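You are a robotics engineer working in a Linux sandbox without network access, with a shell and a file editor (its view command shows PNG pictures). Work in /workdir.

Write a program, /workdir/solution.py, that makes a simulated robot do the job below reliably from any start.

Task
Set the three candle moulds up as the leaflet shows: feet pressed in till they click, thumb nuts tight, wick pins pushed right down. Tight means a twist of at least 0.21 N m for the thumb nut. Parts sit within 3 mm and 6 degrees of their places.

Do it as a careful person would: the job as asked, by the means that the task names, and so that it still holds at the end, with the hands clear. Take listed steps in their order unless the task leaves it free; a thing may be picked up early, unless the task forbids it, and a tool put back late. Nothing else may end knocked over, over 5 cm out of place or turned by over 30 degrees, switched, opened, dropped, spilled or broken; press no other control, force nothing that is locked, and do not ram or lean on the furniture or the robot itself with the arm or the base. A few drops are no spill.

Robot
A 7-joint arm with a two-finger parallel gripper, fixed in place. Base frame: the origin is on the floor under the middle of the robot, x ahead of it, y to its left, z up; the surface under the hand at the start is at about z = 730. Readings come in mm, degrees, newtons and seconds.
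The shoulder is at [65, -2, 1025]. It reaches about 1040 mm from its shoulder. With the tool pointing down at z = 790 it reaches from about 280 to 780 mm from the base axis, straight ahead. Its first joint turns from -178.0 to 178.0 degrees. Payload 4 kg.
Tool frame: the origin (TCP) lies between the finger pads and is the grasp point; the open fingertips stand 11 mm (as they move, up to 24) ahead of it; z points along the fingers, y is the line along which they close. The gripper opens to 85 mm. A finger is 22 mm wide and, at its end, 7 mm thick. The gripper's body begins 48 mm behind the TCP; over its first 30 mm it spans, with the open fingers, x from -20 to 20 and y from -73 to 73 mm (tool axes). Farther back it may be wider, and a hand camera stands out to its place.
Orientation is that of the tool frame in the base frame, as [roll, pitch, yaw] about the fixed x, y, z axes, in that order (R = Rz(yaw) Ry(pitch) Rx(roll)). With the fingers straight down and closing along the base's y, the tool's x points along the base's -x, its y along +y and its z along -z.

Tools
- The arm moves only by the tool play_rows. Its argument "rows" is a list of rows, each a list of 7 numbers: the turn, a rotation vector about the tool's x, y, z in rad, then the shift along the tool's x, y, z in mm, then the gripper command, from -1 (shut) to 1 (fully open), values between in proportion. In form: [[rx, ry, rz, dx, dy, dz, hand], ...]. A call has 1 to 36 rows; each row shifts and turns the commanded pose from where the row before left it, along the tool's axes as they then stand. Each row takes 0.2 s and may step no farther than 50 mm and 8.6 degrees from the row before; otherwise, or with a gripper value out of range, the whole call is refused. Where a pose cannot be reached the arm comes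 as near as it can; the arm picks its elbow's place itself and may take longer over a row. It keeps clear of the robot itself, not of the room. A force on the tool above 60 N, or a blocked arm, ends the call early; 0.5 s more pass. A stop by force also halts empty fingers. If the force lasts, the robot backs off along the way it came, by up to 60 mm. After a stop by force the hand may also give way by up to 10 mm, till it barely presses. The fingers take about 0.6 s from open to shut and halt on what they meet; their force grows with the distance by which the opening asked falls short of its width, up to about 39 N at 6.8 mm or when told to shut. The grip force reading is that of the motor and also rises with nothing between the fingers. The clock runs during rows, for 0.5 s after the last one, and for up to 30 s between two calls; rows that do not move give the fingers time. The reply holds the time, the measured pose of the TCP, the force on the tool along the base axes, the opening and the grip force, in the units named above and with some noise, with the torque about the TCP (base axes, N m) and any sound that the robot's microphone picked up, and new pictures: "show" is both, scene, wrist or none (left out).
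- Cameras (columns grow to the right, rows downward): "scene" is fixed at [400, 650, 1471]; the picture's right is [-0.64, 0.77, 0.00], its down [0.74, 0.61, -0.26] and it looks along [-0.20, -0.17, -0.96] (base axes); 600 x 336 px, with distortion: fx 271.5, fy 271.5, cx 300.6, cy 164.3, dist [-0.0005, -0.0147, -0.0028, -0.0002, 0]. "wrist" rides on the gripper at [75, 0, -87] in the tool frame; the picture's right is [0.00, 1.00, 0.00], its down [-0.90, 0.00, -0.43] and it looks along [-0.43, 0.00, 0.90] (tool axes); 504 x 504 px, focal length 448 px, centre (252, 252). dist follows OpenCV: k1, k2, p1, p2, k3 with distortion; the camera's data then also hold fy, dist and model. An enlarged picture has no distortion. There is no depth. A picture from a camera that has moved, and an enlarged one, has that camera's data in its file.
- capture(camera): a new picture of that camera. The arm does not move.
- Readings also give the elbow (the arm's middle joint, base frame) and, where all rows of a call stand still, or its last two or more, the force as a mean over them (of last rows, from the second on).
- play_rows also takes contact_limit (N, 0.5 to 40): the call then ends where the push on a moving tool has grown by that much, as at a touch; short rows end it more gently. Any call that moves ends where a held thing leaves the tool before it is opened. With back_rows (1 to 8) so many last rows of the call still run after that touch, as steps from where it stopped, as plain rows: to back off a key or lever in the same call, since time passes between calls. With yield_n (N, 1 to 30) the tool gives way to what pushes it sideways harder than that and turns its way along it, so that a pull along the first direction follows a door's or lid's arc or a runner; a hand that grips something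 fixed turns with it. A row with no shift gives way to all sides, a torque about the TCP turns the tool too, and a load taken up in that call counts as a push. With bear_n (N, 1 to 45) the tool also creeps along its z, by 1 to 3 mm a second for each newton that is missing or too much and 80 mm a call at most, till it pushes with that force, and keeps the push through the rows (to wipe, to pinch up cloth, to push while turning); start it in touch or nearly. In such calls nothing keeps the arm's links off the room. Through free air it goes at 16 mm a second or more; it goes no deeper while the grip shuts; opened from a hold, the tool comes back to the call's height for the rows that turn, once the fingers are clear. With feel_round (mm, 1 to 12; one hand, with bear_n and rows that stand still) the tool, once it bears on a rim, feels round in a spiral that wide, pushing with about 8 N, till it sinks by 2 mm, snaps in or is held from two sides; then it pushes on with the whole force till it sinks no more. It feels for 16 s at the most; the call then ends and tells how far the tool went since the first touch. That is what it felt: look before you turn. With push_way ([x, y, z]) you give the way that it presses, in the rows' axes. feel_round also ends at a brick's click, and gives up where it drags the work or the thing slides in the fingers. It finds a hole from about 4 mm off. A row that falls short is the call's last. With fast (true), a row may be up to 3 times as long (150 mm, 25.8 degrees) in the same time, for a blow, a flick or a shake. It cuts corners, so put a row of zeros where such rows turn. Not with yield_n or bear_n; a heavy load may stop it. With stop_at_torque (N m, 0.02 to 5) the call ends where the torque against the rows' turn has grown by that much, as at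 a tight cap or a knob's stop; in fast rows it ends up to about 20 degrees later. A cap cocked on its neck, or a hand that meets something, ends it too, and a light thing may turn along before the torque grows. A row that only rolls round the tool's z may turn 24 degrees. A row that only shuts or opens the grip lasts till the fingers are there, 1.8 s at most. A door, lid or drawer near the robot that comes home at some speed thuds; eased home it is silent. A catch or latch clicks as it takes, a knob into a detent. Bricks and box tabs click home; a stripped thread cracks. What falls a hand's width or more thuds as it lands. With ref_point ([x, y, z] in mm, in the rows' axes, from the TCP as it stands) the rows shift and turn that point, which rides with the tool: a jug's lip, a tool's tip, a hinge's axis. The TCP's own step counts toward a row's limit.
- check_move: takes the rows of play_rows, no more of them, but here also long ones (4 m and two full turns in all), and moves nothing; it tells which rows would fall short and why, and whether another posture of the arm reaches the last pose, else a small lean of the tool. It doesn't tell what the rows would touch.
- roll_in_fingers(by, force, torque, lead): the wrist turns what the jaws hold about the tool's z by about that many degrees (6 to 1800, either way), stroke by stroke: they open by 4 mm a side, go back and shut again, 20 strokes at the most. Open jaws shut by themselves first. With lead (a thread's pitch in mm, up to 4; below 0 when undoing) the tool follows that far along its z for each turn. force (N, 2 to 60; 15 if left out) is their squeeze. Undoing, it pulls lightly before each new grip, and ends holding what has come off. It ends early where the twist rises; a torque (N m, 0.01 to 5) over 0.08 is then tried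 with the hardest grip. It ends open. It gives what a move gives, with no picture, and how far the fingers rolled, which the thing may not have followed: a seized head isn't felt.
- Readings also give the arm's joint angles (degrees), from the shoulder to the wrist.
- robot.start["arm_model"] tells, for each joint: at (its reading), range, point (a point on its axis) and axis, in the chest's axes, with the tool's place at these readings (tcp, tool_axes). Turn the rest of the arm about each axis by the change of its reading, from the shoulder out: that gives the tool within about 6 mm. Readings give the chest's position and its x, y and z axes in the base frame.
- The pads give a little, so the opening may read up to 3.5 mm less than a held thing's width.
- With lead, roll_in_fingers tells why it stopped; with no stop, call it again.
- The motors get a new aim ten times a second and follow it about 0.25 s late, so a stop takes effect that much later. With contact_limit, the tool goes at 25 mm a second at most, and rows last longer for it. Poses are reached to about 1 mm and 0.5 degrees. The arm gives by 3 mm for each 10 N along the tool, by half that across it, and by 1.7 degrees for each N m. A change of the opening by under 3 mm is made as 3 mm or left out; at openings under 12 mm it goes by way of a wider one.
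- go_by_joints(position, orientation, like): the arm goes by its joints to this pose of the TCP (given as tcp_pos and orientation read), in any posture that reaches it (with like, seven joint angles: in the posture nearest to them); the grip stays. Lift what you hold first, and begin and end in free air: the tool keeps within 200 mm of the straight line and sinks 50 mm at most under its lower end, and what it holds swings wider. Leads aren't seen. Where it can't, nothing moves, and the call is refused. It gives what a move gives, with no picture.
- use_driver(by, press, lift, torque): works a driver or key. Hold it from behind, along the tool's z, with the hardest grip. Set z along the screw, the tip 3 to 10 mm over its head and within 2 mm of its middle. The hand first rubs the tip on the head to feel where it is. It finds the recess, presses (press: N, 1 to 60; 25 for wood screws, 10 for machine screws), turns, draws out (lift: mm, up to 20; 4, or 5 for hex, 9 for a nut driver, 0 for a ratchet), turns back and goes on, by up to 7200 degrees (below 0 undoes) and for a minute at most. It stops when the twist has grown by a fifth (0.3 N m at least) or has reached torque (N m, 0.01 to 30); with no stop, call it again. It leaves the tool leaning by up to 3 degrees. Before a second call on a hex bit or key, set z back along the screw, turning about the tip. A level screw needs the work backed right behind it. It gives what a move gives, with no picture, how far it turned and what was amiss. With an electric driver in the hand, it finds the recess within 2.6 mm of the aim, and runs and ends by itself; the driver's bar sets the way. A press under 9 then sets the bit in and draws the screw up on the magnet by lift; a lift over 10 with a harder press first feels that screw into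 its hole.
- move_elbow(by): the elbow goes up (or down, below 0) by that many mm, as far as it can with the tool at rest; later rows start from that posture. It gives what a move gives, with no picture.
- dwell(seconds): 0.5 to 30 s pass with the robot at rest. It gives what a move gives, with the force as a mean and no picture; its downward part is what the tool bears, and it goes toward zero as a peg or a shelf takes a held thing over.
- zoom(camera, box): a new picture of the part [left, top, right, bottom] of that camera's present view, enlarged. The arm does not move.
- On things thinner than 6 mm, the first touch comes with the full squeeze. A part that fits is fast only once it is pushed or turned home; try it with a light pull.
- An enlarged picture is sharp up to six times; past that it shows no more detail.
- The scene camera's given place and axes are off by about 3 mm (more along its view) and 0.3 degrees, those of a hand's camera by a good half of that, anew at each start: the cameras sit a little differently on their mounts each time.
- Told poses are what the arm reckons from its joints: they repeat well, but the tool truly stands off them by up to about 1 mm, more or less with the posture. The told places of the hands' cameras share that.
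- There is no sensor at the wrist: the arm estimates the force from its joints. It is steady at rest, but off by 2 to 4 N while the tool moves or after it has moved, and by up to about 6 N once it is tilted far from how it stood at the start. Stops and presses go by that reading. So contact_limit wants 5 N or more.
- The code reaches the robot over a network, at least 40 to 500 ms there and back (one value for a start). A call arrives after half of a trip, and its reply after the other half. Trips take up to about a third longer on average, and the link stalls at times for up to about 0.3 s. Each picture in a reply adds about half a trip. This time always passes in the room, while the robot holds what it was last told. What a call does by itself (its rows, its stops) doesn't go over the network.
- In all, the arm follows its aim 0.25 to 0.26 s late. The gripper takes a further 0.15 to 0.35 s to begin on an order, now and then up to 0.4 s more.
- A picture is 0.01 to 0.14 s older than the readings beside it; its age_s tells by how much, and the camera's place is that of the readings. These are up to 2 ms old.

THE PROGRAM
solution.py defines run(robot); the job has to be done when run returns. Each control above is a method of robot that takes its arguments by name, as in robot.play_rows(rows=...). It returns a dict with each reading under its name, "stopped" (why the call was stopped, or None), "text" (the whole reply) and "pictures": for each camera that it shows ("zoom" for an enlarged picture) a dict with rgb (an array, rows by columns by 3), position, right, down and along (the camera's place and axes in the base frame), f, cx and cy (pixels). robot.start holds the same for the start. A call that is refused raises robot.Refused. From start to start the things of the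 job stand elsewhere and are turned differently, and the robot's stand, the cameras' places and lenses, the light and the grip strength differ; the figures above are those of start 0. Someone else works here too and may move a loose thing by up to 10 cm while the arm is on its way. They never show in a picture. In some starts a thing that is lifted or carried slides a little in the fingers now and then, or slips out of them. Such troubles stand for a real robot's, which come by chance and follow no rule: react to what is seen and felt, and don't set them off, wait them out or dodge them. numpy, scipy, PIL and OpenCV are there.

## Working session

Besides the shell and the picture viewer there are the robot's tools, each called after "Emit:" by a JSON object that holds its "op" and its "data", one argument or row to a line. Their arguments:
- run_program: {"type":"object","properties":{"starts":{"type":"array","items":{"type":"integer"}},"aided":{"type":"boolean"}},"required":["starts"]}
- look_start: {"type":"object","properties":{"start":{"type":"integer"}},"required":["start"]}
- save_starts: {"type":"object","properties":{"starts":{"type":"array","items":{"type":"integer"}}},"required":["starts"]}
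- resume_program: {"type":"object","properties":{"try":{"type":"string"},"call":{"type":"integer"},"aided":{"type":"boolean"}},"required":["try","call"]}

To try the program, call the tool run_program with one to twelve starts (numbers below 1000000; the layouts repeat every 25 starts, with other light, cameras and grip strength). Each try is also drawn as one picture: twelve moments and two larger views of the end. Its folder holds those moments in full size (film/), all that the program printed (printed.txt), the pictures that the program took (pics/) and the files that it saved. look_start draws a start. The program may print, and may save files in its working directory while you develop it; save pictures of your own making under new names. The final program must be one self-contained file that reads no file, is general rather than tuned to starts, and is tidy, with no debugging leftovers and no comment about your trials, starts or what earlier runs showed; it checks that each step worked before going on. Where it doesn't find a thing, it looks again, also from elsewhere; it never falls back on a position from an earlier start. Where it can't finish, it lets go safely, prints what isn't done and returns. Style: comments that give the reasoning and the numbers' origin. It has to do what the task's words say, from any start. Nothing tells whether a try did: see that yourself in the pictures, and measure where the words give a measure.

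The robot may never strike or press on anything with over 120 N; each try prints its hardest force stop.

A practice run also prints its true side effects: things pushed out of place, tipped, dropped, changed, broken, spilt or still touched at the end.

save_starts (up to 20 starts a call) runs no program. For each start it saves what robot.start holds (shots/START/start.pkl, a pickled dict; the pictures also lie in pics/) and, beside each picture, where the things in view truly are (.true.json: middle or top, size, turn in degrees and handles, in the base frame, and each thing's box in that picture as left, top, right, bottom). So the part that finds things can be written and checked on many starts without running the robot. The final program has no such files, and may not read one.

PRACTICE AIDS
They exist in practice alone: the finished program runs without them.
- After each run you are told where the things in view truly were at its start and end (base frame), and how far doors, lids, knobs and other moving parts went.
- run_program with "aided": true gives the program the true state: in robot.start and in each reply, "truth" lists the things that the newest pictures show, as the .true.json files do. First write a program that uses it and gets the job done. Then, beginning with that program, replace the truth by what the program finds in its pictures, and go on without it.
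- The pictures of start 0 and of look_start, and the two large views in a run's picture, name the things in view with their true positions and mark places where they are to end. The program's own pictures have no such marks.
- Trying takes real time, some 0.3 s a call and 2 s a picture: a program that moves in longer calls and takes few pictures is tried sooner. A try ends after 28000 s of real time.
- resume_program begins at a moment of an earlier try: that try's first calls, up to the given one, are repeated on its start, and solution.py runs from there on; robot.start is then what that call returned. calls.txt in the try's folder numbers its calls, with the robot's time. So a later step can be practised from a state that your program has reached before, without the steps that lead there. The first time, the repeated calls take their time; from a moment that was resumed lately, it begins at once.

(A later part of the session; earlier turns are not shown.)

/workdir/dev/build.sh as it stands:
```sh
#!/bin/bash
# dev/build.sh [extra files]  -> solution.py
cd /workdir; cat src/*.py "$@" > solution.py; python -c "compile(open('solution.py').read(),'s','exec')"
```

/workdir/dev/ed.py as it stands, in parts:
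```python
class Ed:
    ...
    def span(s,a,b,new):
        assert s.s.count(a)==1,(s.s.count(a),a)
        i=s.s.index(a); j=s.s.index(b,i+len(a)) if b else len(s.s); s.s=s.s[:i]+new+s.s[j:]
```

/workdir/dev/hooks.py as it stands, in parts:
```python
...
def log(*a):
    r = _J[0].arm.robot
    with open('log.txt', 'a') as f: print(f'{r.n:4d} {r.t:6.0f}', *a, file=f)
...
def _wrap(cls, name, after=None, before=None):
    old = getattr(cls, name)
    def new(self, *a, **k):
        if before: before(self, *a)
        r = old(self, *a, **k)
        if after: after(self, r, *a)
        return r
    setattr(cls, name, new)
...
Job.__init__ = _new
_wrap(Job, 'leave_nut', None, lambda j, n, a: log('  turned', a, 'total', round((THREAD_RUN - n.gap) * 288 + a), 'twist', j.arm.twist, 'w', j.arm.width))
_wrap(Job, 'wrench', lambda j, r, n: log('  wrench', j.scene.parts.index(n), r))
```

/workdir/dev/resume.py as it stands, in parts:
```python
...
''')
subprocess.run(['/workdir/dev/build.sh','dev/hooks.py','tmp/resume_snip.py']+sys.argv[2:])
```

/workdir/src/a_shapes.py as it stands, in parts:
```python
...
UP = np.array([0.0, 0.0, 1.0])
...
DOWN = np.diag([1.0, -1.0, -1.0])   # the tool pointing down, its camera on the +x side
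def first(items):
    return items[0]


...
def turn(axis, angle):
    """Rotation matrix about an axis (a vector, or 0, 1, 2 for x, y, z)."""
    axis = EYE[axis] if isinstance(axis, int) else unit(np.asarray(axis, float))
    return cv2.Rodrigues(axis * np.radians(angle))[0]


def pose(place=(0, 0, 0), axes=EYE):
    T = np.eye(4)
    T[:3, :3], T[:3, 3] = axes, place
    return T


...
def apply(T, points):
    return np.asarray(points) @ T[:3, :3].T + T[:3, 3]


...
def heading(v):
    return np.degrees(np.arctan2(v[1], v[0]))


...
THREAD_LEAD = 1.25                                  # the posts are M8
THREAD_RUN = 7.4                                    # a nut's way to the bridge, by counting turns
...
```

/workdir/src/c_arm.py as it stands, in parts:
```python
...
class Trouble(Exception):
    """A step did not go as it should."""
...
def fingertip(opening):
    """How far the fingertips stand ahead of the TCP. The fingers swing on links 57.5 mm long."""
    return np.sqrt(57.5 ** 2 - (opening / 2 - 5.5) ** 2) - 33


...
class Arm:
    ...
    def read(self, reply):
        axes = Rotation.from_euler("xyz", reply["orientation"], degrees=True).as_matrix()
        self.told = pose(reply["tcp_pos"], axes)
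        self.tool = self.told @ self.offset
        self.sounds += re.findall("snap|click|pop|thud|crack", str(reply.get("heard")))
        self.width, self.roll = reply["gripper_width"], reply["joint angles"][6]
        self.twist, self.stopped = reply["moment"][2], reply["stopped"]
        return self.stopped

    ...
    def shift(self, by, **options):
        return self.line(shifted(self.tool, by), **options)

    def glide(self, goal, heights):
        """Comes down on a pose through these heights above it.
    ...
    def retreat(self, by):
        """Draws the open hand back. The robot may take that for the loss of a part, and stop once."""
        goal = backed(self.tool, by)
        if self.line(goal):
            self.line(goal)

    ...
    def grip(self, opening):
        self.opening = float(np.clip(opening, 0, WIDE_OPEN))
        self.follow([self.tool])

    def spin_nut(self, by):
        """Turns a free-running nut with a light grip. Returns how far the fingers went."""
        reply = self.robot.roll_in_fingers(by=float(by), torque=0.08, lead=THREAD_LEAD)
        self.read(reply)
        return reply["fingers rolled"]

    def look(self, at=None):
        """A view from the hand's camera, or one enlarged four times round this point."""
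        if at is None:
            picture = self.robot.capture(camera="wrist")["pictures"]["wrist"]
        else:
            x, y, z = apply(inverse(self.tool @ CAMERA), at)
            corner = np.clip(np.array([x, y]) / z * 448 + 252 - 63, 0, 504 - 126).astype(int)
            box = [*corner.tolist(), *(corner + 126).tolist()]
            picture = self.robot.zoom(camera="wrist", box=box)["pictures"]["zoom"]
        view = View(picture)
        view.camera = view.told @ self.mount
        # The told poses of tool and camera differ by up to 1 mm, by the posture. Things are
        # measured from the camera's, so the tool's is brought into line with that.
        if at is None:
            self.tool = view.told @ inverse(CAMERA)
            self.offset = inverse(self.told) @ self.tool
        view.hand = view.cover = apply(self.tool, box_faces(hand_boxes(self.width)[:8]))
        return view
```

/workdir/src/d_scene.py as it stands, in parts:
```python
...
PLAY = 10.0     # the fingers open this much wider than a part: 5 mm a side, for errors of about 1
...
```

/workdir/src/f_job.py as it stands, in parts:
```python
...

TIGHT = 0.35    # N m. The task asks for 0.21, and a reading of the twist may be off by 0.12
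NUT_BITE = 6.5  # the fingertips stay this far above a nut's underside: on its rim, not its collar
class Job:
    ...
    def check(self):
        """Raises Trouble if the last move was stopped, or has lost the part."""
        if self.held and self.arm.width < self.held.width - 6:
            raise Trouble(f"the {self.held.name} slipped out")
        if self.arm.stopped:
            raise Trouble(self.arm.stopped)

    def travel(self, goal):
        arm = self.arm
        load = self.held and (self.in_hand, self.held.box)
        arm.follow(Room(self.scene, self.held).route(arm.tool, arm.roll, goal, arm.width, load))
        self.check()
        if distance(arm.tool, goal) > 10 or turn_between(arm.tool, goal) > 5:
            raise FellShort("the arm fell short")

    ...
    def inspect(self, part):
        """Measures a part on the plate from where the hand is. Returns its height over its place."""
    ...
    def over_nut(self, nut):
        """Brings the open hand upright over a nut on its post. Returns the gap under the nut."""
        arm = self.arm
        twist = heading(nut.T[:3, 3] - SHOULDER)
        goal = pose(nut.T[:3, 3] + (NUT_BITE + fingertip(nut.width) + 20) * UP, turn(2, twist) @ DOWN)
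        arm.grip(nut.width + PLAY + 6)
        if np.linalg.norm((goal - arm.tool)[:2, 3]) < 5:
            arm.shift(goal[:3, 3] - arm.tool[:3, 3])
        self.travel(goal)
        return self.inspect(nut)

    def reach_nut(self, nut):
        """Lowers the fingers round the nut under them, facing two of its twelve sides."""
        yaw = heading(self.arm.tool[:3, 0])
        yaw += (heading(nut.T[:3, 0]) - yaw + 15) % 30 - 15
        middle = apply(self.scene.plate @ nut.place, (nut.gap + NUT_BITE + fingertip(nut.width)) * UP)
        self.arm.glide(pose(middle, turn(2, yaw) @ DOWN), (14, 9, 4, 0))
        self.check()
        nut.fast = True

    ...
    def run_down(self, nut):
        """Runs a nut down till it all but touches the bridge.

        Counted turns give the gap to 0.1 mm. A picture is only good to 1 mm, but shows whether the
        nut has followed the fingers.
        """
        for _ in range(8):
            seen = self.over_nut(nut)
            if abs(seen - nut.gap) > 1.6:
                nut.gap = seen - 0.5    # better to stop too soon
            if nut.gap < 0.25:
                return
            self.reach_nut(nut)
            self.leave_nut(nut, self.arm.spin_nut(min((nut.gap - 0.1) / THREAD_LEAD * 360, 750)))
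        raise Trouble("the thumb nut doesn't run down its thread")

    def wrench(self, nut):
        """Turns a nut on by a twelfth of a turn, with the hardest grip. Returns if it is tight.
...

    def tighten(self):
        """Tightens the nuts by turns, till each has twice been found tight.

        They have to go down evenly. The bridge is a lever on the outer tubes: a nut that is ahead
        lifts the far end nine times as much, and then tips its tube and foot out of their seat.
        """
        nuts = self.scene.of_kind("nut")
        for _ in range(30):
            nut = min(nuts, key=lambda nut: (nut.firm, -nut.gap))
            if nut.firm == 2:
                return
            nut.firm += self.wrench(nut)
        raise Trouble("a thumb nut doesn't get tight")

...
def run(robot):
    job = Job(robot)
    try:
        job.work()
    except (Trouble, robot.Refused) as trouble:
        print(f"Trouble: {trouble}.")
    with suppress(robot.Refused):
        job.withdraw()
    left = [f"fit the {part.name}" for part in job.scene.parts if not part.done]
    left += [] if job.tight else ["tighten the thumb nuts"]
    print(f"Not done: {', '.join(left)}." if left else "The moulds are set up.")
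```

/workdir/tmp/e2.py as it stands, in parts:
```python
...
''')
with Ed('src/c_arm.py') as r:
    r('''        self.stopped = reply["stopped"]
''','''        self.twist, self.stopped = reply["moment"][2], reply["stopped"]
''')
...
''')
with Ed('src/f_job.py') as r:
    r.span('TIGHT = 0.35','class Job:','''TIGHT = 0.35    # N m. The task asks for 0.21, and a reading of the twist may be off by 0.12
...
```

```bash
cd /workdir && cp -r src tmp/src_before_roll && cat > tmp/e.py <<'E'
import sys; sys.path.insert(0,'dev')
from ed import Ed
with Ed('src/f_job.py') as r:
    r('''TIGHT = 0.35    # N m. The task asks for 0.21, and a reading of the twist may be off by 0.12''',
      '''TIGHT = 0.3     # N m. The task asks for 0.21; the fingers slip on a nut at about 0.45''')
    r('''        if np.linalg.norm((goal - arm.tool)[:2, 3]) < 5:
            arm.shift(goal[:3, 3] - arm.tool[:3, 3])
        self.travel(goal)
        return self.inspect(nut)
''','''        self.travel(goal)
        return self.inspect(nut)
''')
    r.span('''    def reach_nut(self, nut):''','''    def tighten(self):''','''    def turn_nut(self, nut, angle, torque):
        """Turns the nut under the hand on by this angle. Returns whether this twist came first."""
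        arm = self.arm
        yaw = heading(arm.tool[:3, 0])
        yaw += (heading(nut.T[:3, 0]) - yaw + 15) % 30 - 15     # facing two of its twelve sides
        bite = nut.gap + NUT_BITE + fingertip(nut.width)
        goal = pose(apply(self.scene.plate @ nut.place, bite * UP), turn(2, yaw) @ DOWN)
        arm.glide(goal, (14, 9, 4, 0))
        self.check()
        nut.fast = True
        angle, reached = arm.screw(angle, torque)
        down = angle / 360 * THREAD_LEAD
        nut.gap, nut.T = nut.gap - down, nut.T @ pose(-down * UP, turn(2, -angle))
        arm.grip(nut.width + PLAY + 6)
        arm.retreat(20)
        return reached

    def run_down(self, nut):
        """Runs a nut down with a light grip, till it all but touches the bridge.

        Counted turns give the gap to 0.1 mm. A picture is only good to 1 mm, but shows whether the
        nut has followed the fingers.
        """
        for _ in range(8):
            seen = self.over_nut(nut)
            if abs(seen - nut.gap) > 1.6:
                nut.gap = seen - 0.5    # better to stop too soon
            if nut.gap < 0.25:
                return
            angle = min((nut.gap - 0.1) / THREAD_LEAD * 360, 750)   # one call does no more
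            if self.turn_nut(nut, angle, 0.08) and nut.gap < 1.6:
                nut.gap = 0.0
                return
        raise Trouble("the thumb nut doesn't run down its thread")

''')
    r('''        """Tightens the nuts by turns, till each has twice been found tight.
''','''        """Tightens the nuts alternately, a twelfth of a turn at a time, till each was tight twice.
''')
    r('''            nut.firm += self.wrench(nut)
''','''            self.over_nut(nut)
            nut.firm += self.turn_nut(nut, 30, TIGHT)
''')
with Ed('src/c_arm.py') as r:
    r.span('''    def spin_nut(self, by):''','''    def look(self, at=None):''','''    def screw(self, angle, torque):
        """Turns a nut on. Returns how far the fingers went, and whether this twist stopped them."""
        reply = self.robot.roll_in_fingers(by=float(angle), torque=torque, lead=THREAD_LEAD)
        return reply["fingers rolled"], "torque asked" in str(self.read(reply))

''')
    r('''        self.twist, self.stopped = reply["moment"][2], reply["stopped"]
''','''        self.stopped = reply["stopped"]
''')
with Ed('dev/hooks.py') as r:
    r.span("_wrap(Job, 'leave_nut'", "_wrap(Job, 'wrench'", "")
    r("_wrap(Job, 'wrench', lambda j, r, n: log('  wrench', j.scene.parts.index(n), r))", "_wrap(Job, 'turn_nut', lambda j, r, n, a, t: log('  turned', j.scene.parts.index(n), 'total', round((THREAD_RUN - n.gap) * 288), t, r))")
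E
cat dev/ed.py; python tmp/e.py && sed -n '/# The thumb nuts/,/# The whole/p' src/f_job.py; tail -n 4 dev/hooks.py
```

```text
class Ed:
    def __init__(s,p): s.p='/workdir/'+p; s.s=open(s.p).read()
    def __enter__(s): return s
    def __exit__(s,t,*a):
        if t is None: open(s.p,'w').write(s.s)
    def __call__(s,a,b):
        assert s.s.count(a)==1,(s.s.count(a),a); s.s=s.s.replace(a,b)
    def span(s,a,b,new):
        assert s.s.count(a)==1,(s.s.count(a),a)
        i=s.s.index(a); j=s.s.index(b,i+len(a)) if b else len(s.s); s.s=s.s[:i]+new+s.s[j:]
    # The thumb nuts -----------------------------------------------------------------------------

    def over_nut(self, nut):
        """Brings the open hand upright over a nut on its post. Returns the gap under the nut."""
        arm = self.arm
        twist = heading(nut.T[:3, 3] - SHOULDER)
        goal = pose(nut.T[:3, 3] + (NUT_BITE + fingertip(nut.width) + 20) * UP, turn(2, twist) @ DOWN)
        arm.grip(nut.width + PLAY + 6)
        self.travel(goal)
        return self.inspect(nut)

    def turn_nut(self, nut, angle, torque):
        """Turns the nut under the hand on by this angle. Returns whether this twist came first."""
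        arm = self.arm
        yaw = heading(arm.tool[:3, 0])
        yaw += (heading(nut.T[:3, 0]) - yaw + 15) % 30 - 15     # facing two of its twelve sides
        bite = nut.gap + NUT_BITE + fingertip(nut.width)
        goal = pose(apply(self.scene.plate @ nut.place, bite * UP), turn(2, yaw) @ DOWN)
        arm.glide(goal, (14, 9, 4, 0))
        self.check()
        nut.fast = True
        angle, reached = arm.screw(angle, torque)
        down = angle / 360 * THREAD_LEAD
        nut.gap, nut.T = nut.gap - down, nut.T @ pose(-down * UP, turn(2, -angle))
        arm.grip(nut.width + PLAY + 6)
        arm.retreat(20)
        return reached

    def run_down(self, nut):
        """Runs a nut down with a light grip, till it all but touches the bridge.

        Counted turns give the gap to 0.1 mm. A picture is only good to 1 mm, but shows whether the
        nut has followed the fingers.
        """
        for _ in range(8):
            seen = self.over_nut(nut)
            if abs(seen - nut.gap) > 1.6:
                nut.gap = seen - 0.5    # better to stop too soon
            if nut.gap < 0.25:
                return
            angle = min((nut.gap - 0.1) / THREAD_LEAD * 360, 750)   # one call does no more
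            if self.turn_nut(nut, angle, 0.08) and nut.gap < 1.6:
                nut.gap = 0.0
                return
        raise Trouble("the thumb nut doesn't run down its thread")

    def tighten(self):
        """Tightens the nuts alternately, a twelfth of a turn at a time, till each was tight twice.

        They have to go down evenly. The bridge is a lever on the outer tubes: a nut that is ahead
        lifts the far end nine times as much, and then tips its tube and foot out of their seat.
        """
        nuts = self.scene.of_kind("nut")
        for _ in range(30):
            nut = min(nuts, key=lambda nut: (nut.firm, -nut.gap))
            if nut.firm == 2:
                return
            self.over_nut(nut)
            nut.firm += self.turn_nut(nut, 30, TIGHT)
        raise Trouble("a thumb nut doesn't get tight")

    # The whole ----------------------------------------------------------------------------------
def _new(j, robot):
    _J[0] = j; _init(j, Spy(robot))
Job.__init__ = _new
_wrap(Job, 'turn_nut', lambda j, r, n, a, t: log('  turned', j.scene.parts.index(n), 'total', round((THREAD_RUN - n.gap) * 288), t, r))
```

```bash
cd /workdir && cat > tmp/e.py <<'E'
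import sys; sys.path.insert(0,'dev')
from ed import Ed
with Ed('src/f_job.py') as r:
    r.span('''    left = [f"fit the {part.name}"''',None,'''    names = Counter(part.name for part in job.scene.parts if not part.done)
    left = [f"{count} {name}{'s' * (count > 1)} to fit" for name, count in names.items()]
    left += [] if job.tight else ["the thumb nuts to tighten"]
    print(f"Not done. Still left: {', '.join(left)}." if left else "The moulds are set up.")
''')
E
python tmp/e.py; sed -n 1,40p src/a_shapes.py
```

```text
"""Sets up the candle mould set as its leaflet shows: feet, tubes, bridge, thumb nuts, wick pins.

Every part has a known shape, whose edges are fitted to pictures of the hand's camera. A part is
measured where it lies, again in the fingers, and its place is measured just before it goes in.
Parts that lie on their side, lean, or are too far off for an upright hand are first stood on a
free spot of the board. Units are mm, degrees and newtons; a pose is a 4 x 4 matrix in the base
frame.
"""
import itertools
import re
from contextlib import suppress
from functools import cached_property, partial
from typing import NamedTuple

import cv2
import numpy as np
from scipy import ndimage
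from scipy.spatial import cKDTree
from scipy.spatial.transform import Rotation

# ------------------------------------------------------------------------------------------------
# Poses
# ------------------------------------------------------------------------------------------------

UP = np.array([0.0, 0.0, 1.0])
EYE = np.eye(3)
DOWN = np.diag([1.0, -1.0, -1.0])   # the tool pointing down, its camera on the +x side


def first(items):
    return items[0]


def unit(v):
    return v / np.maximum(np.linalg.norm(v, axis=-1, keepdims=True), 1e-9)


def wrap(angle):
    return (angle + 180) % 360 - 180
```

```bash
cd /workdir && sed -i 's/^import re$/import re\nfrom collections import Counter/' src/a_shapes.py && dev/build.sh dev/hooks.py
```

```text
(no output)
```

Emit:
{"op": "run_program", "data": {
  "starts": [129,140,150,151,152,153,155,156,158,159,164,170]
}}

```text
start 129: the program ran to its end; ended at 1370 s after 595 calls; force stops 0; side effects: none; picture: runs/035_start129/film.png
truly, at the start (base frame, mm): square mould tube middle [602.0, 177.0, 777.0], turned -138.0 degrees; wick pin middle [554.0, 480.0, 799.0], turned -90.0 degrees; round mould tube middle [318.0, 160.0, 779.0], turned 14.0 degrees; wick pin middle [554.0, 421.0, 799.0], turned -90.0 degrees; six-sided mould tube middle [263.0, 280.0, 779.0], turned -61.0 degrees; wick pin middle [554.0, 359.0, 799.0], turned -90.0 degrees; wick bridge middle [348.0, 420.0, 746.0], turned -90.0 degrees; square mould foot middle [474.0, 622.0, 753.0], turned 53.0 degrees; round mould foot middle [565.0, 688.0, 753.0], turned 7.0 degrees; six-sided mould foot middle [342.0, 640.0, 753.0], turned 149.0 degrees; thumb nut middle [253.0, 517.0, 747.0], turned 70.0 degrees; thumb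 nut middle [253.0, 350.0, 747.0], turned 130.0 degrees; leaf cloth middle [584.0, -12.0, 751.0], its own corners [[485.0, 0.0, 740.0], [573.0, 21.0, 731.0], [739.0, 51.0, 740.0], [584.0, -122.0, 732.0]], 28% lying open; candle tin lid middle [680.0, 160.0, 737.0], turned -90.0 degrees; mould base plate middle [450.0, 420.0, 809.0], turned -90.0 degrees; candle mould board middle [420.0, 420.0, 754.0], turned -90.0 degrees
truly, at the end (base frame, mm): square mould tube middle [451.0, 495.0, 808.0], turned 0.0 degrees; wick pin middle [451.0, 421.0, 822.0], turned 113.0 degrees; round mould tube middle [451.0, 420.0, 808.0], turned 100.0 degrees; wick pin middle [451.0, 495.0, 822.0], turned -87.0 degrees; six-sided mould tube middle [450.0, 344.0, 808.0], turned 30.0 degrees; wick pin middle [450.0, 346.0, 822.0], turned 68.0 degrees; wick bridge middle [451.0, 420.0, 855.0], turned -90.0 degrees; square mould foot middle [450.0, 495.0, 765.0], turned 180.0 degrees; round mould foot middle [450.0, 420.0, 765.0], turned 120.0 degrees; six-sided mould foot middle [450.0, 345.0, 765.0], turned -90.0 degrees; thumb nut middle [451.0, 544.0, 870.0], turned 143.0 degrees; thumb nut middle [450.0, 296.0, 870.0], turned 149.0 degrees; mould base plate middle [450.0, 420.0, 809.0], turned -90.0 degrees; candle mould board middle [420.0, 420.0, 754.0], turned -90.0 degrees; candle mould leaflet middle [759.0, 488.0, 863.0], turned -86.0 degrees; candle tin lid middle [680.0, 160.0, 737.0], turned -90.0 degrees
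Trouble: the round foot slipped out.
The moulds are set up.

start 140: the program ran to its end; ended at 1348 s after 578 calls; force stops 0; side effects: none; picture: runs/035_start140/film.png
truly, at the start (base frame, mm): square mould tube middle [372.0, 194.0, 779.0], turned 81.0 degrees; wick pin middle [654.0, 380.0, 799.0], turned -90.0 degrees; round mould tube middle [446.0, 83.0, 779.0], turned -30.0 degrees; wick pin middle [654.0, 321.0, 799.0], turned -90.0 degrees; six-sided mould tube middle [557.0, 99.0, 779.0], turned -75.0 degrees; wick pin middle [654.0, 259.0, 799.0], turned -90.0 degrees; wick bridge middle [448.0, 320.0, 746.0], turned -90.0 degrees; square mould foot middle [491.0, 512.0, 753.0], turned 147.0 degrees; round mould foot middle [630.0, 545.0, 753.0], turned -90.0 degrees; six-sided mould foot middle [441.0, 599.0, 753.0], turned 121.0 degrees; thumb nut middle [384.0, 463.0, 747.0], turned -64.0 degrees; thumb nut middle [355.0, 269.0, 747.0], turned -146.0 degrees; mould base plate middle [550.0, 320.0, 809.0], turned -90.0 degrees; candle mould board middle [520.0, 320.0, 754.0], turned -90.0 degrees
truly, at the end (base frame, mm): square mould tube middle [551.0, 395.0, 808.0], turned -180.0 degrees; wick pin middle [551.0, 320.0, 822.0], turned 158.0 degrees; round mould tube middle [551.0, 320.0, 808.0], turned 64.0 degrees; wick pin middle [551.0, 396.0, 822.0], turned -68.0 degrees; six-sided mould tube middle [551.0, 245.0, 808.0], turned -30.0 degrees; wick pin middle [550.0, 245.0, 822.0], turned -23.0 degrees; wick bridge middle [551.0, 320.0, 855.0], turned -90.0 degrees; square mould foot middle [551.0, 395.0, 765.0], turned 90.0 degrees; round mould foot middle [550.0, 320.0, 765.0], turned -30.0 degrees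; six-sided mould foot middle [550.0, 245.0, 765.0], turned -90.0 degrees; thumb nut middle [550.0, 196.0, 870.0], turned -37.0 degrees; thumb nut middle [551.0, 444.0, 870.0], turned -102.0 degrees; mould base plate middle [550.0, 320.0, 809.0], turned -90.0 degrees; candle mould board middle [520.0, 320.0, 754.0], turned -90.0 degrees; candle mould leaflet middle [814.0, 369.0, 863.0], turned -89.0 degrees; candle tin lid middle [780.0, 60.0, 737.0], turned -90.0 degrees
The moulds are set up.

start 150: the program ran to its end; ended at 1247 s after 575 calls; force stops 0; side effects: none; picture: runs/035_start150/film.png
truly, at the start (base frame, mm): square mould tube middle [485.0, 109.0, 779.0], turned -176.0 degrees; wick pin middle [554.0, 380.0, 799.0], turned -90.0 degrees; round mould tube middle [341.0, 170.0, 779.0], turned -133.0 degrees; wick pin middle [554.0, 321.0, 799.0], turned -90.0 degrees; six-sided mould tube middle [396.0, 65.0, 779.0], turned 32.0 degrees; wick pin middle [554.0, 259.0, 799.0], turned -90.0 degrees; wick bridge middle [358.0, 354.0, 746.0], turned -89.0 degrees; square mould foot middle [268.0, 366.0, 753.0], turned 44.0 degrees; round mould foot middle [562.0, 523.0, 753.0], turned 95.0 degrees; six-sided mould foot middle [239.0, 531.0, 751.0], turned -163.0 degrees; thumb nut middle [260.0, 435.0, 747.0], turned -118.0 degrees; thumb nut middle [260.0, 181.0, 747.0], turned 99.0 degrees; mould base plate middle [450.0, 320.0, 809.0], turned -90.0 degrees; candle mould board middle [420.0, 320.0, 754.0], turned -90.0 degrees; candle mould leaflet middle [751.0, 371.0, 863.0], turned -95.0 degrees
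truly, at the end (base frame, mm): square mould tube middle [448.0, 395.0, 808.0], turned -89.0 degrees; wick pin middle [448.0, 320.0, 822.0], turned 46.0 degrees; round mould tube middle [449.0, 320.0, 808.0], turned -84.0 degrees; wick pin middle [448.0, 394.0, 822.0], turned -69.0 degrees; six-sided mould tube middle [449.0, 244.0, 808.0], turned 91.0 degrees; wick pin middle [448.0, 244.0, 822.0], turned 66.0 degrees; wick bridge middle [448.0, 319.0, 855.0], turned -90.0 degrees; square mould foot middle [448.0, 395.0, 765.0], turned 1.0 degrees; round mould foot middle [449.0, 320.0, 765.0], turned -176.0 degrees; six-sided mould foot middle [449.0, 245.0, 765.0], turned -90.0 degrees; thumb nut middle [450.0, 196.0, 870.0], turned -123.0 degrees; thumb nut middle [448.0, 444.0, 870.0], turned 174.0 degrees; mould base plate middle [449.0, 320.0, 809.0], turned -90.0 degrees; candle mould board middle [420.0, 320.0, 754.0], turned -90.0 degrees; candle mould leaflet middle [751.0, 371.0, 863.0], turned -95.0 degrees; candle tin lid middle [680.0, 60.0, 737.0], turned -90.0 degrees
The moulds are set up.

start 151: the program ran to its end; ended at 1354 s after 601 calls; force stops 0; side effects: none; picture: runs/035_start151/film.png
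truly, at the start (base frame, mm): square mould tube middle [590.0, 100.0, 779.0], turned -48.0 degrees; wick pin middle [604.0, 430.0, 799.0], turned -90.0 degrees; round mould tube middle [458.0, 176.0, 779.0], turned 16.0 degrees; wick pin middle [604.0, 371.0, 799.0], turned -90.0 degrees; six-sided mould tube middle [407.0, 17.0, 754.0], turned 6.0 degrees; wick pin middle [604.0, 309.0, 799.0], turned -90.0 degrees; wick bridge middle [398.0, 370.0, 746.0], turned -90.0 degrees; square mould foot middle [501.0, 624.0, 753.0], turned -161.0 degrees; round mould foot middle [390.0, 648.0, 753.0], turned -101.0 degrees; six-sided mould foot middle [325.0, 376.0, 753.0], turned 168.0 degrees; thumb nut middle [354.0, 516.0, 747.0], turned 25.0 degrees; thumb nut middle [335.0, 300.0, 747.0], turned -90.0 degrees; leaf cloth middle [634.0, -62.0, 751.0], its own corners [[535.0, -50.0, 740.0], [623.0, -29.0, 731.0], [789.0, 1.0, 740.0], [634.0, -172.0, 732.0]], 28% lying open
truly, at the end (base frame, mm): square mould tube middle [500.0, 445.0, 808.0], turned 0.0 degrees; wick pin middle [499.0, 370.0, 822.0], turned -45.0 degrees; round mould tube middle [500.0, 370.0, 808.0], turned 90.0 degrees; wick pin middle [500.0, 445.0, 822.0], turned -70.0 degrees; six-sided mould tube middle [500.0, 295.0, 808.0], turned -30.0 degrees; wick pin middle [499.0, 295.0, 822.0], turned -68.0 degrees; wick bridge middle [500.0, 370.0, 855.0], turned -90.0 degrees; square mould foot middle [500.0, 445.0, 765.0], turned -90.0 degrees; round mould foot middle [500.0, 370.0, 765.0], turned -112.0 degrees; six-sided mould foot middle [500.0, 295.0, 765.0], turned -150.0 degrees; thumb nut middle [500.0, 494.0, 870.0], turned 83.0 degrees; thumb nut middle [500.0, 246.0, 870.0],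 turned -70.0 degrees; mould base plate middle [500.0, 370.0, 809.0], turned -90.0 degrees; candle mould board middle [470.0, 370.0, 754.0], turned -90.0 degrees; candle mould leaflet middle [810.0, 389.0, 863.0], turned -86.0 degrees; candle tin lid middle [730.0, 110.0, 737.0], turned -90.0 degrees
Trouble: the square foot slipped out.
The moulds are set up.

start 152: the program ran to its end; ended at 348 s after 194 calls; force stops 0; side effects: none; picture: runs/035_start152/film.png
truly, at the start (base frame, mm): square mould tube middle [340.0, 17.0, 751.0], turned -162.0 degrees; wick pin middle [554.0, 430.0, 799.0], turned -90.0 degrees; round mould tube middle [419.0, 169.0, 779.0], turned 166.0 degrees; wick pin middle [554.0, 371.0, 799.0], turned -90.0 degrees; six-sided mould tube middle [257.0, 309.0, 779.0], turned -74.0 degrees; wick pin middle [554.0, 309.0, 799.0], turned -90.0 degrees; wick bridge middle [348.0, 370.0, 746.0], turned -90.0 degrees; square mould foot middle [442.0, 557.0, 753.0], turned -54.0 degrees; round mould foot middle [443.0, 652.0, 753.0], turned -156.0 degrees; six-sided mould foot middle [360.0, 643.0, 753.0], turned -107.0 degrees; thumb nut middle [242.0, 466.0, 742.0], turned -110.0 degrees; thumb nut middle [259.0, 216.0, 747.0], turned -90.0 degrees; mould base plate middle [450.0, 370.0, 809.0], turned -90.0 degrees; candle mould board middle [420.0, 370.0, 754.0], turned -90.0 degrees
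truly, at the end (base frame, mm): square mould tube middle [542.0, 130.0, 779.0], turned 90.0 degrees; wick pin middle [554.0, 430.0, 799.0], turned -90.0 degrees; round mould tube middle [419.0, 169.0, 779.0], turned 166.0 degrees; wick pin middle [554.0, 371.0, 799.0], turned -90.0 degrees; six-sided mould tube middle [257.0, 309.0, 779.0], turned -74.0 degrees; wick pin middle [554.0, 309.0, 799.0], turned -90.0 degrees; wick bridge middle [348.0, 370.0, 746.0], turned -90.0 degrees; square mould foot middle [450.0, 445.0, 765.0], turned -90.0 degrees; round mould foot middle [450.0, 370.0, 765.0], turned -114.0 degrees; six-sided mould foot middle [450.0, 295.0, 765.0], turned 30.0 degrees; thumb nut middle [241.0, 466.0, 742.0], turned -110.0 degrees; thumb nut middle [259.0, 216.0, 747.0], turned -90.0 degrees; candle tin lid middle [680.0, 110.0, 737.0], turned -90.0 degrees; leaf cloth middle [584.0, -62.0, 751.0], its own corners [[485.0, -50.0, 740.0], [573.0, -29.0, 731.0], [739.0, 1.0, 740.0], [584.0, -172.0, 732.0]], 28% lying open; gift candle tin middle [770.0, 110.0, 752.0], turned -90.0 degrees; mould base plate middle [450.0, 370.0, 809.0], turned -90.0 degrees
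Trouble: the arm fell short.
Trouble: the arm fell short.
Trouble: the arm fell short.
Trouble: the arm fell short.
Trouble: the arm fell short.
Trouble: the arm fell short.
Trouble: the arm fell short.
Trouble: the arm fell short.
Not done. Still left: 1 square tube to fit, 1 round tube to fit, 1 six-sided tube to fit, 1 bridge to fit, 2 thumb nuts to fit, 3 wick pins to fit, the thumb nuts to tighten.

start 153: the program ran to its end; ended at 1167 s after 548 calls; force stops 0; side effects: none; picture: runs/035_start153/film.png
truly, at the start (base frame, mm): square mould tube middle [363.0, 38.0, 779.0], turned 63.0 degrees; wick pin middle [604.0, 380.0, 799.0], turned -90.0 degrees; round mould tube middle [313.0, 158.0, 779.0], turned 29.0 degrees; wick pin middle [604.0, 321.0, 799.0], turned -90.0 degrees; six-sided mould tube middle [533.0, 113.0, 779.0], turned 108.0 degrees; wick pin middle [604.0, 259.0, 799.0], turned -90.0 degrees; wick bridge middle [398.0, 320.0, 746.0], turned -90.0 degrees; square mould foot middle [305.0, 622.0, 751.0], turned 35.0 degrees; round mould foot middle [309.0, 454.0, 753.0], turned 140.0 degrees; six-sided mould foot middle [550.0, 575.0, 753.0], turned -165.0 degrees; thumb nut middle [335.0, 390.0, 747.0], turned -90.0 degrees; thumb nut middle [309.0, 227.0, 747.0], turned -132.0 degrees
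truly, at the end (base frame, mm): square mould tube middle [501.0, 395.0, 808.0], turned 90.0 degrees; wick pin middle [501.0, 321.0, 822.0], turned 2.0 degrees; round mould tube middle [500.0, 320.0, 808.0], turned 136.0 degrees; wick pin middle [501.0, 396.0, 822.0], turned -83.0 degrees; six-sided mould tube middle [501.0, 245.0, 808.0], turned -90.0 degrees; wick pin middle [501.0, 245.0, 822.0], turned -73.0 degrees; wick bridge middle [501.0, 321.0, 855.0], turned -90.0 degrees; square mould foot middle [501.0, 395.0, 765.0], turned 0.0 degrees; round mould foot middle [501.0, 320.0, 765.0], turned 88.0 degrees; six-sided mould foot middle [501.0, 245.0, 765.0], turned 90.0 degrees; thumb nut middle [501.0, 444.0, 870.0], turned -37.0 degrees; thumb nut middle [500.0, 196.0, 870.0], turned -108.0 degrees; mould base plate middle [501.0, 320.0, 809.0], turned -90.0 degrees; candle mould board middle [470.0, 320.0, 754.0], turned -90.0 degrees; candle mould leaflet middle [796.0, 356.0, 863.0], turned -79.0 degrees; candle tin lid middle [730.0, 60.0, 737.0], turned -90.0 degrees
The moulds are set up.

start 155: the program ran to its end; ended at 1190 s after 571 calls; force stops 0; side effects: none; picture: runs/035_start155/film.png
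truly, at the start (base frame, mm): square mould tube middle [655.0, 120.0, 751.0], turned 109.0 degrees; wick pin middle [554.0, 380.0, 799.0], turned -90.0 degrees; round mould tube middle [267.0, 118.0, 779.0], turned -173.0 degrees; wick pin middle [554.0, 321.0, 799.0], turned -90.0 degrees; six-sided mould tube middle [294.0, 354.0, 779.0], turned -79.0 degrees; wick pin middle [554.0, 259.0, 799.0], turned -90.0 degrees; wick bridge middle [348.0, 320.0, 746.0], turned -90.0 degrees; square mould foot middle [433.0, 622.0, 750.0], turned -77.0 degrees; round mould foot middle [483.0, 521.0, 753.0], turned -159.0 degrees; six-sided mould foot middle [324.0, 518.0, 753.0], turned -147.0 degrees; thumb nut middle [295.0, 432.0, 747.0], turned -76.0 degrees; thumb nut middle [299.0, 277.0, 747.0], turned 9.0 degrees; leaf cloth middle [584.0, -112.0, 751.0], its own corners [[485.0, -100.0, 740.0], [573.0, -79.0, 731.0], [739.0, -49.0, 740.0], [584.0, -222.0, 732.0]], 28% lying open; candle tin lid middle [680.0, 60.0, 737.0], turned -90.0 degrees; gift candle tin middle [770.0, 60.0, 752.0], turned -90.0 degrees; gift candle middle [860.0, 60.0, 748.0], turned -90.0 degrees
truly, at the end (base frame, mm): square mould tube middle [451.0, 395.0, 808.0], turned 90.0 degrees; wick pin middle [451.0, 319.0, 822.0], turned -83.0 degrees; round mould tube middle [450.0, 320.0, 808.0], turned -129.0 degrees; wick pin middle [451.0, 395.0, 822.0], turned -90.0 degrees; six-sided mould tube middle [450.0, 245.0, 808.0], turned -30.0 degrees; wick pin middle [450.0, 244.0, 822.0], turned 70.0 degrees; wick bridge middle [450.0, 319.0, 855.0], turned -90.0 degrees; square mould foot middle [451.0, 395.0, 765.0], turned 0.0 degrees; round mould foot middle [451.0, 320.0, 765.0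], turned -113.0 degrees; six-sided mould foot middle [450.0, 245.0, 765.0], turned -150.0 degrees; thumb nut middle [450.0, 196.0, 870.0], turned -35.0 degrees; thumb nut middle [451.0, 444.0, 870.0], turned 51.0 degrees; mould base plate middle [451.0, 320.0, 809.0], turned -90.0 degrees; candle mould board middle [420.0, 320.0, 754.0], turned -90.0 degrees; candle mould leaflet middle [729.0, 392.0, 863.0], turned -89.0 degrees; candle tin lid middle [680.0, 60.0, 737.0], turned -90.0 degrees
The moulds are set up.

start 156: the program ran to its end; ended at 1312 s after 633 calls; force stops 0; side effects: none; picture: runs/035_start156/film.png
truly, at the start (base frame, mm): square mould tube middle [458.0, 220.0, 779.0], turned -82.0 degrees; wick pin middle [554.0, 480.0, 799.0], turned -90.0 degrees; round mould tube middle [275.0, 257.0, 779.0], turned -83.0 degrees; wick pin middle [554.0, 421.0, 799.0], turned -90.0 degrees; six-sided mould tube middle [387.0, 191.0, 779.0], turned 176.0 degrees; wick pin middle [554.0, 359.0, 799.0], turned -90.0 degrees; wick bridge middle [348.0, 420.0, 746.0], turned -90.0 degrees; square mould foot middle [427.0, 606.0, 753.0], turned 83.0 degrees; round mould foot middle [566.0, 655.0, 753.0], turned 28.0 degrees; six-sided mould foot middle [293.0, 723.0, 750.0], turned -104.0 degrees; thumb nut middle [302.0, 564.0, 747.0], turned 151.0 degrees; thumb nut middle [240.0, 356.0, 740.0], turned 119.0 degrees; leaf cloth middle [584.0, -12.0, 751.0], its own corners [[485.0, 0.0, 740.0], [573.0, 21.0, 731.0], [739.0, 51.0, 740.0], [584.0, -122.0, 732.0]], 28% lying open; mould base plate middle [450.0, 420.0, 809.0], turned -90.0 degrees; candle mould board middle [420.0, 420.0, 754.0], turned -90.0 degrees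; candle tin lid middle [680.0, 160.0, 737.0], turned -90.0 degrees
truly, at the end (base frame, mm): square mould tube middle [451.0, 495.0, 808.0], turned -90.0 degrees; wick pin middle [452.0, 420.0, 822.0], turned 122.0 degrees; round mould tube middle [451.0, 420.0, 808.0], turned 6.0 degrees; wick pin middle [452.0, 495.0, 822.0], turned -87.0 degrees; six-sided mould tube middle [451.0, 345.0, 808.0], turned 150.0 degrees; wick pin middle [451.0, 345.0, 822.0], turned 67.0 degrees; wick bridge middle [451.0, 420.0, 855.0], turned -90.0 degrees; square mould foot middle [451.0, 495.0, 765.0], turned 179.0 degrees; round mould foot middle [451.0, 420.0, 765.0], turned 36.0 degrees; six-sided mould foot middle [451.0, 345.0, 765.0], turned 89.0 degrees; thumb nut middle [450.0, 296.0, 870.0], turned 159.0 degrees; thumb nut middle [451.0, 544.0, 870.0], turned -37.0 degrees; mould base plate middle [451.0, 420.0, 809.0], turned -90.0 degrees; candle mould board middle [420.0, 420.0, 754.0], turned -90.0 degrees; candle mould leaflet middle [724.0, 504.0, 863.0], turned -92.0 degrees; candle tin lid middle [680.0, 160.0, 737.0], turned -90.0 degrees
Trouble: the six-sided foot slipped out.
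The moulds are set up.

start 158: the program ran to its end; ended at 1230 s after 554 calls; force stops 0; side effects: none; picture: runs/035_start158/film.png
truly, at the start (base frame, mm): square mould tube middle [622.0, 143.0, 779.0], turned 145.0 degrees; wick pin middle [604.0, 430.0, 799.0], turned -90.0 degrees; round mould tube middle [392.0, 170.0, 779.0], turned -46.0 degrees; wick pin middle [604.0, 371.0, 799.0], turned -90.0 degrees; six-sided mould tube middle [360.0, 91.0, 779.0], turned -86.0 degrees; wick pin middle [604.0, 309.0, 799.0], turned -90.0 degrees; wick bridge middle [398.0, 370.0, 746.0], turned -90.0 degrees; square mould foot middle [505.0, 631.0, 753.0], turned -68.0 degrees; round mould foot middle [580.0, 595.0, 753.0], turned -90.0 degrees; six-sided mould foot middle [294.0, 646.0, 752.0], turned -72.0 degrees; thumb nut middle [291.0, 502.0, 740.0], turned -149.0 degrees; thumb nut middle [305.0, 258.0, 747.0], turned 20.0 degrees; mould base plate middle [500.0, 370.0, 809.0], turned -90.0 degrees; candle mould board middle [470.0, 370.0, 754.0], turned -90.0 degrees
truly, at the end (base frame, mm): square mould tube middle [501.0, 445.0, 808.0], turned -180.0 degrees; wick pin middle [500.0, 370.0, 822.0], turned -51.0 degrees; round mould tube middle [500.0, 370.0, 808.0], turned 4.0 degrees; wick pin middle [501.0, 445.0, 822.0], turned -66.0 degrees; six-sided mould tube middle [501.0, 295.0, 808.0], turned -30.0 degrees; wick pin middle [500.0, 295.0, 822.0], turned -169.0 degrees; wick bridge middle [501.0, 370.0, 855.0], turned -90.0 degrees; square mould foot middle [501.0, 445.0, 765.0], turned 0.0 degrees; round mould foot middle [500.0, 370.0, 765.0], turned -42.0 degrees; six-sided mould foot middle [500.0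, 295.0, 765.0], turned 30.0 degrees; thumb nut middle [501.0, 494.0, 870.0], turned -96.0 degrees; thumb nut middle [500.0, 246.0, 870.0], turned 35.0 degrees; mould base plate middle [500.0, 370.0, 809.0], turned -90.0 degrees; candle mould board middle [470.0, 370.0, 754.0], turned -90.0 degrees; candle mould leaflet middle [808.0, 424.0, 863.0], turned -84.0 degrees; candle tin lid middle [730.0, 110.0, 737.0], turned -90.0 degrees
The moulds are set up.

start 159: the program ran to its end; ended at 1301 s after 580 calls; force stops 0; side effects: none; picture: runs/035_start159/film.png
truly, at the start (base frame, mm): square mould tube middle [568.0, 227.0, 779.0], turned -36.0 degrees; wick pin middle [554.0, 430.0, 799.0], turned -90.0 degrees; round mould tube middle [305.0, 35.0, 753.0], turned 0.0 degrees; wick pin middle [554.0, 371.0, 799.0], turned -90.0 degrees; six-sided mould tube middle [437.0, 182.0, 779.0], turned 18.0 degrees; wick pin middle [554.0, 309.0, 799.0], turned -90.0 degrees; wick bridge middle [348.0, 370.0, 746.0], turned -90.0 degrees; square mould foot middle [442.0, 559.0, 753.0], turned -114.0 degrees; round mould foot middle [447.0, 642.0, 753.0], turned -8.0 degrees; six-sided mould foot middle [274.0, 419.0, 753.0], turned 99.0 degrees; thumb nut middle [253.0, 523.0, 747.0], turned 4.0 degrees; thumb nut middle [279.0, 324.0, 747.0], turned 11.0 degrees
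truly, at the end (base frame, mm): square mould tube middle [450.0, 444.0, 808.0], turned 90.0 degrees; wick pin middle [450.0, 370.0, 822.0], turned -90.0 degrees; round mould tube middle [450.0, 370.0, 808.0], turned 180.0 degrees; wick pin middle [450.0, 445.0, 822.0], turned -88.0 degrees; six-sided mould tube middle [450.0, 295.0, 808.0], turned 30.0 degrees; wick pin middle [450.0, 294.0, 822.0], turned -68.0 degrees; wick bridge middle [450.0, 370.0, 855.0], turned -90.0 degrees; square mould foot middle [451.0, 445.0, 765.0], turned -90.0 degrees; round mould foot middle [450.0, 370.0, 765.0], turned 14.0 degrees; six-sided mould foot middle [450.0, 295.0, 765.0], turned 29.0 degrees; thumb nut middle [450.0, 246.0, 870.0], turned 42.0 degrees; thumb nut middle [451.0, 494.0, 870.0], turned 83.0 degrees; mould base plate middle [450.0, 370.0, 809.0], turned -90.0 degrees; candle mould board middle [420.0, 370.0, 754.0], turned -90.0 degrees; candle mould leaflet middle [733.0, 375.0, 863.0], turned -91.0 degrees; candle tin lid middle [680.0, 110.0, 737.0], turned -90.0 degrees
The moulds are set up.

start 164: the program ran to its end; ended at 1241 s after 535 calls; force stops 0; side effects: none; picture: runs/035_start164/film.png
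truly, at the start (base frame, mm): square mould tube middle [585.0, 133.0, 779.0], turned -151.0 degrees; wick pin middle [554.0, 430.0, 799.0], turned -90.0 degrees; round mould tube middle [494.0, 113.0, 779.0], turned -116.0 degrees; wick pin middle [554.0, 371.0, 799.0], turned -90.0 degrees; six-sided mould tube middle [351.0, 62.0, 776.0], turned 81.0 degrees; wick pin middle [554.0, 309.0, 799.0], turned -90.0 degrees; wick bridge middle [348.0, 370.0, 746.0], turned -90.0 degrees; square mould foot middle [420.0, 595.0, 753.0], turned -90.0 degrees; round mould foot middle [499.0, 629.0, 753.0], turned 76.0 degrees; six-sided mould foot middle [331.0, 563.0, 753.0], turned 127.0 degrees; thumb nut middle [266.0, 477.0, 747.0], turned 18.0 degrees; thumb nut middle [241.0, 307.0, 741.0], turned -116.0 degrees; mould base plate middle [450.0, 370.0, 809.0], turned -90.0 degrees; candle mould board middle [420.0, 370.0, 754.0], turned -90.0 degrees; candle mould leaflet middle [762.0, 448.0, 863.0], turned -85.0 degrees
truly, at the end (base frame, mm): square mould tube middle [450.0, 445.0, 808.0], turned -90.0 degrees; wick pin middle [450.0, 444.0, 822.0], turned -84.0 degrees; round mould tube middle [450.0, 369.0, 808.0], turned -26.0 degrees; wick pin middle [450.0, 369.0, 822.0], turned 22.0 degrees; six-sided mould tube middle [450.0, 295.0, 808.0], turned 90.0 degrees; wick pin middle [450.0, 295.0, 822.0], turned 22.0 degrees; wick bridge middle [450.0, 369.0, 855.0], turned -90.0 degrees; square mould foot middle [450.0, 445.0, 765.0], turned 0.0 degrees; round mould foot middle [450.0, 370.0, 765.0], turned 146.0 degrees; six-sided mould foot middle [450.0, 295.0, 765.0], turned 90.0 degrees; thumb nut middle [450.0, 494.0, 870.0], turned 52.0 degrees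; thumb nut middle [450.0, 246.0, 870.0], turned -175.0 degrees; mould base plate middle [450.0, 370.0, 809.0], turned -90.0 degrees; candle mould board middle [420.0, 370.0, 754.0], turned -90.0 degrees; candle mould leaflet middle [762.0, 448.0, 863.0], turned -85.0 degrees; candle tin lid middle [680.0, 110.0, 737.0], turned -90.0 degrees
The moulds are set up.

start 170: the program ran to its end; ended at 1181 s after 578 calls; force stops 0; side effects: none; picture: runs/035_start170/film.png
truly, at the start (base frame, mm): square mould tube middle [534.0, 328.0, 779.0], turned -69.0 degrees; wick pin middle [270.0, 604.0, 799.0], turned 0.0 degrees; round mould tube middle [687.0, 340.0, 754.0], turned 89.0 degrees; wick pin middle [329.0, 604.0, 799.0], turned 0.0 degrees; six-sided mould tube middle [652.0, 664.0, 754.0], turned 131.0 degrees; wick pin middle [391.0, 604.0, 799.0], turned 0.0 degrees; wick bridge middle [330.0, 398.0, 746.0], turned 0.0 degrees; square mould foot middle [122.0, 510.0, 753.0], turned 156.0 degrees; round mould foot middle [198.0, 326.0, 753.0], turned -99.0 degrees; six-sided mould foot middle [106.0, 587.0, 753.0], turned -180.0 degrees; thumb nut middle [286.0, 331.0, 747.0], turned -64.0 degrees; thumb nut middle [476.0, 309.0, 747.0], turned -93.0 degrees; mould base plate middle [330.0, 500.0, 809.0], turned 0.0 degrees; candle mould board middle [330.0, 470.0, 754.0], turned 0.0 degrees; candle mould leaflet middle [277.0, 813.0, 863.0], turned 9.0 degrees
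truly, at the end (base frame, mm): square mould tube middle [256.0, 501.0, 808.0], turned -90.0 degrees; wick pin middle [405.0, 500.0, 822.0], turned 44.0 degrees; round mould tube middle [331.0, 500.0, 808.0], turned 165.0 degrees; wick pin middle [330.0, 501.0, 822.0], turned 11.0 degrees; six-sided mould tube middle [406.0, 500.0, 808.0], turned -60.0 degrees; wick pin middle [255.0, 501.0, 822.0], turned 138.0 degrees; wick bridge middle [330.0, 500.0, 855.0], turned 0.0 degrees; square mould foot middle [255.0, 500.0, 765.0], turned 180.0 degrees; round mould foot middle [330.0, 500.0, 765.0], turned -7.0 degrees; six-sided mould foot middle [405.0, 500.0, 765.0], turned 120.0 degrees; thumb nut middle [206.0, 500.0, 870.0], turned -105.0 degrees; thumb nut middle [454.0, 500.0, 870.0], turned -149.0 degrees; mould base plate middle [330.0, 500.0, 809.0], turned 0.0 degrees; candle mould board middle [330.0, 470.0, 754.0], turned 0.0 degrees; candle mould leaflet middle [277.0, 813.0, 863.0], turned 9.0 degrees; candle tin lid middle [590.0, 730.0, 737.0], turned 0.0 degrees
The moulds are set up.
```

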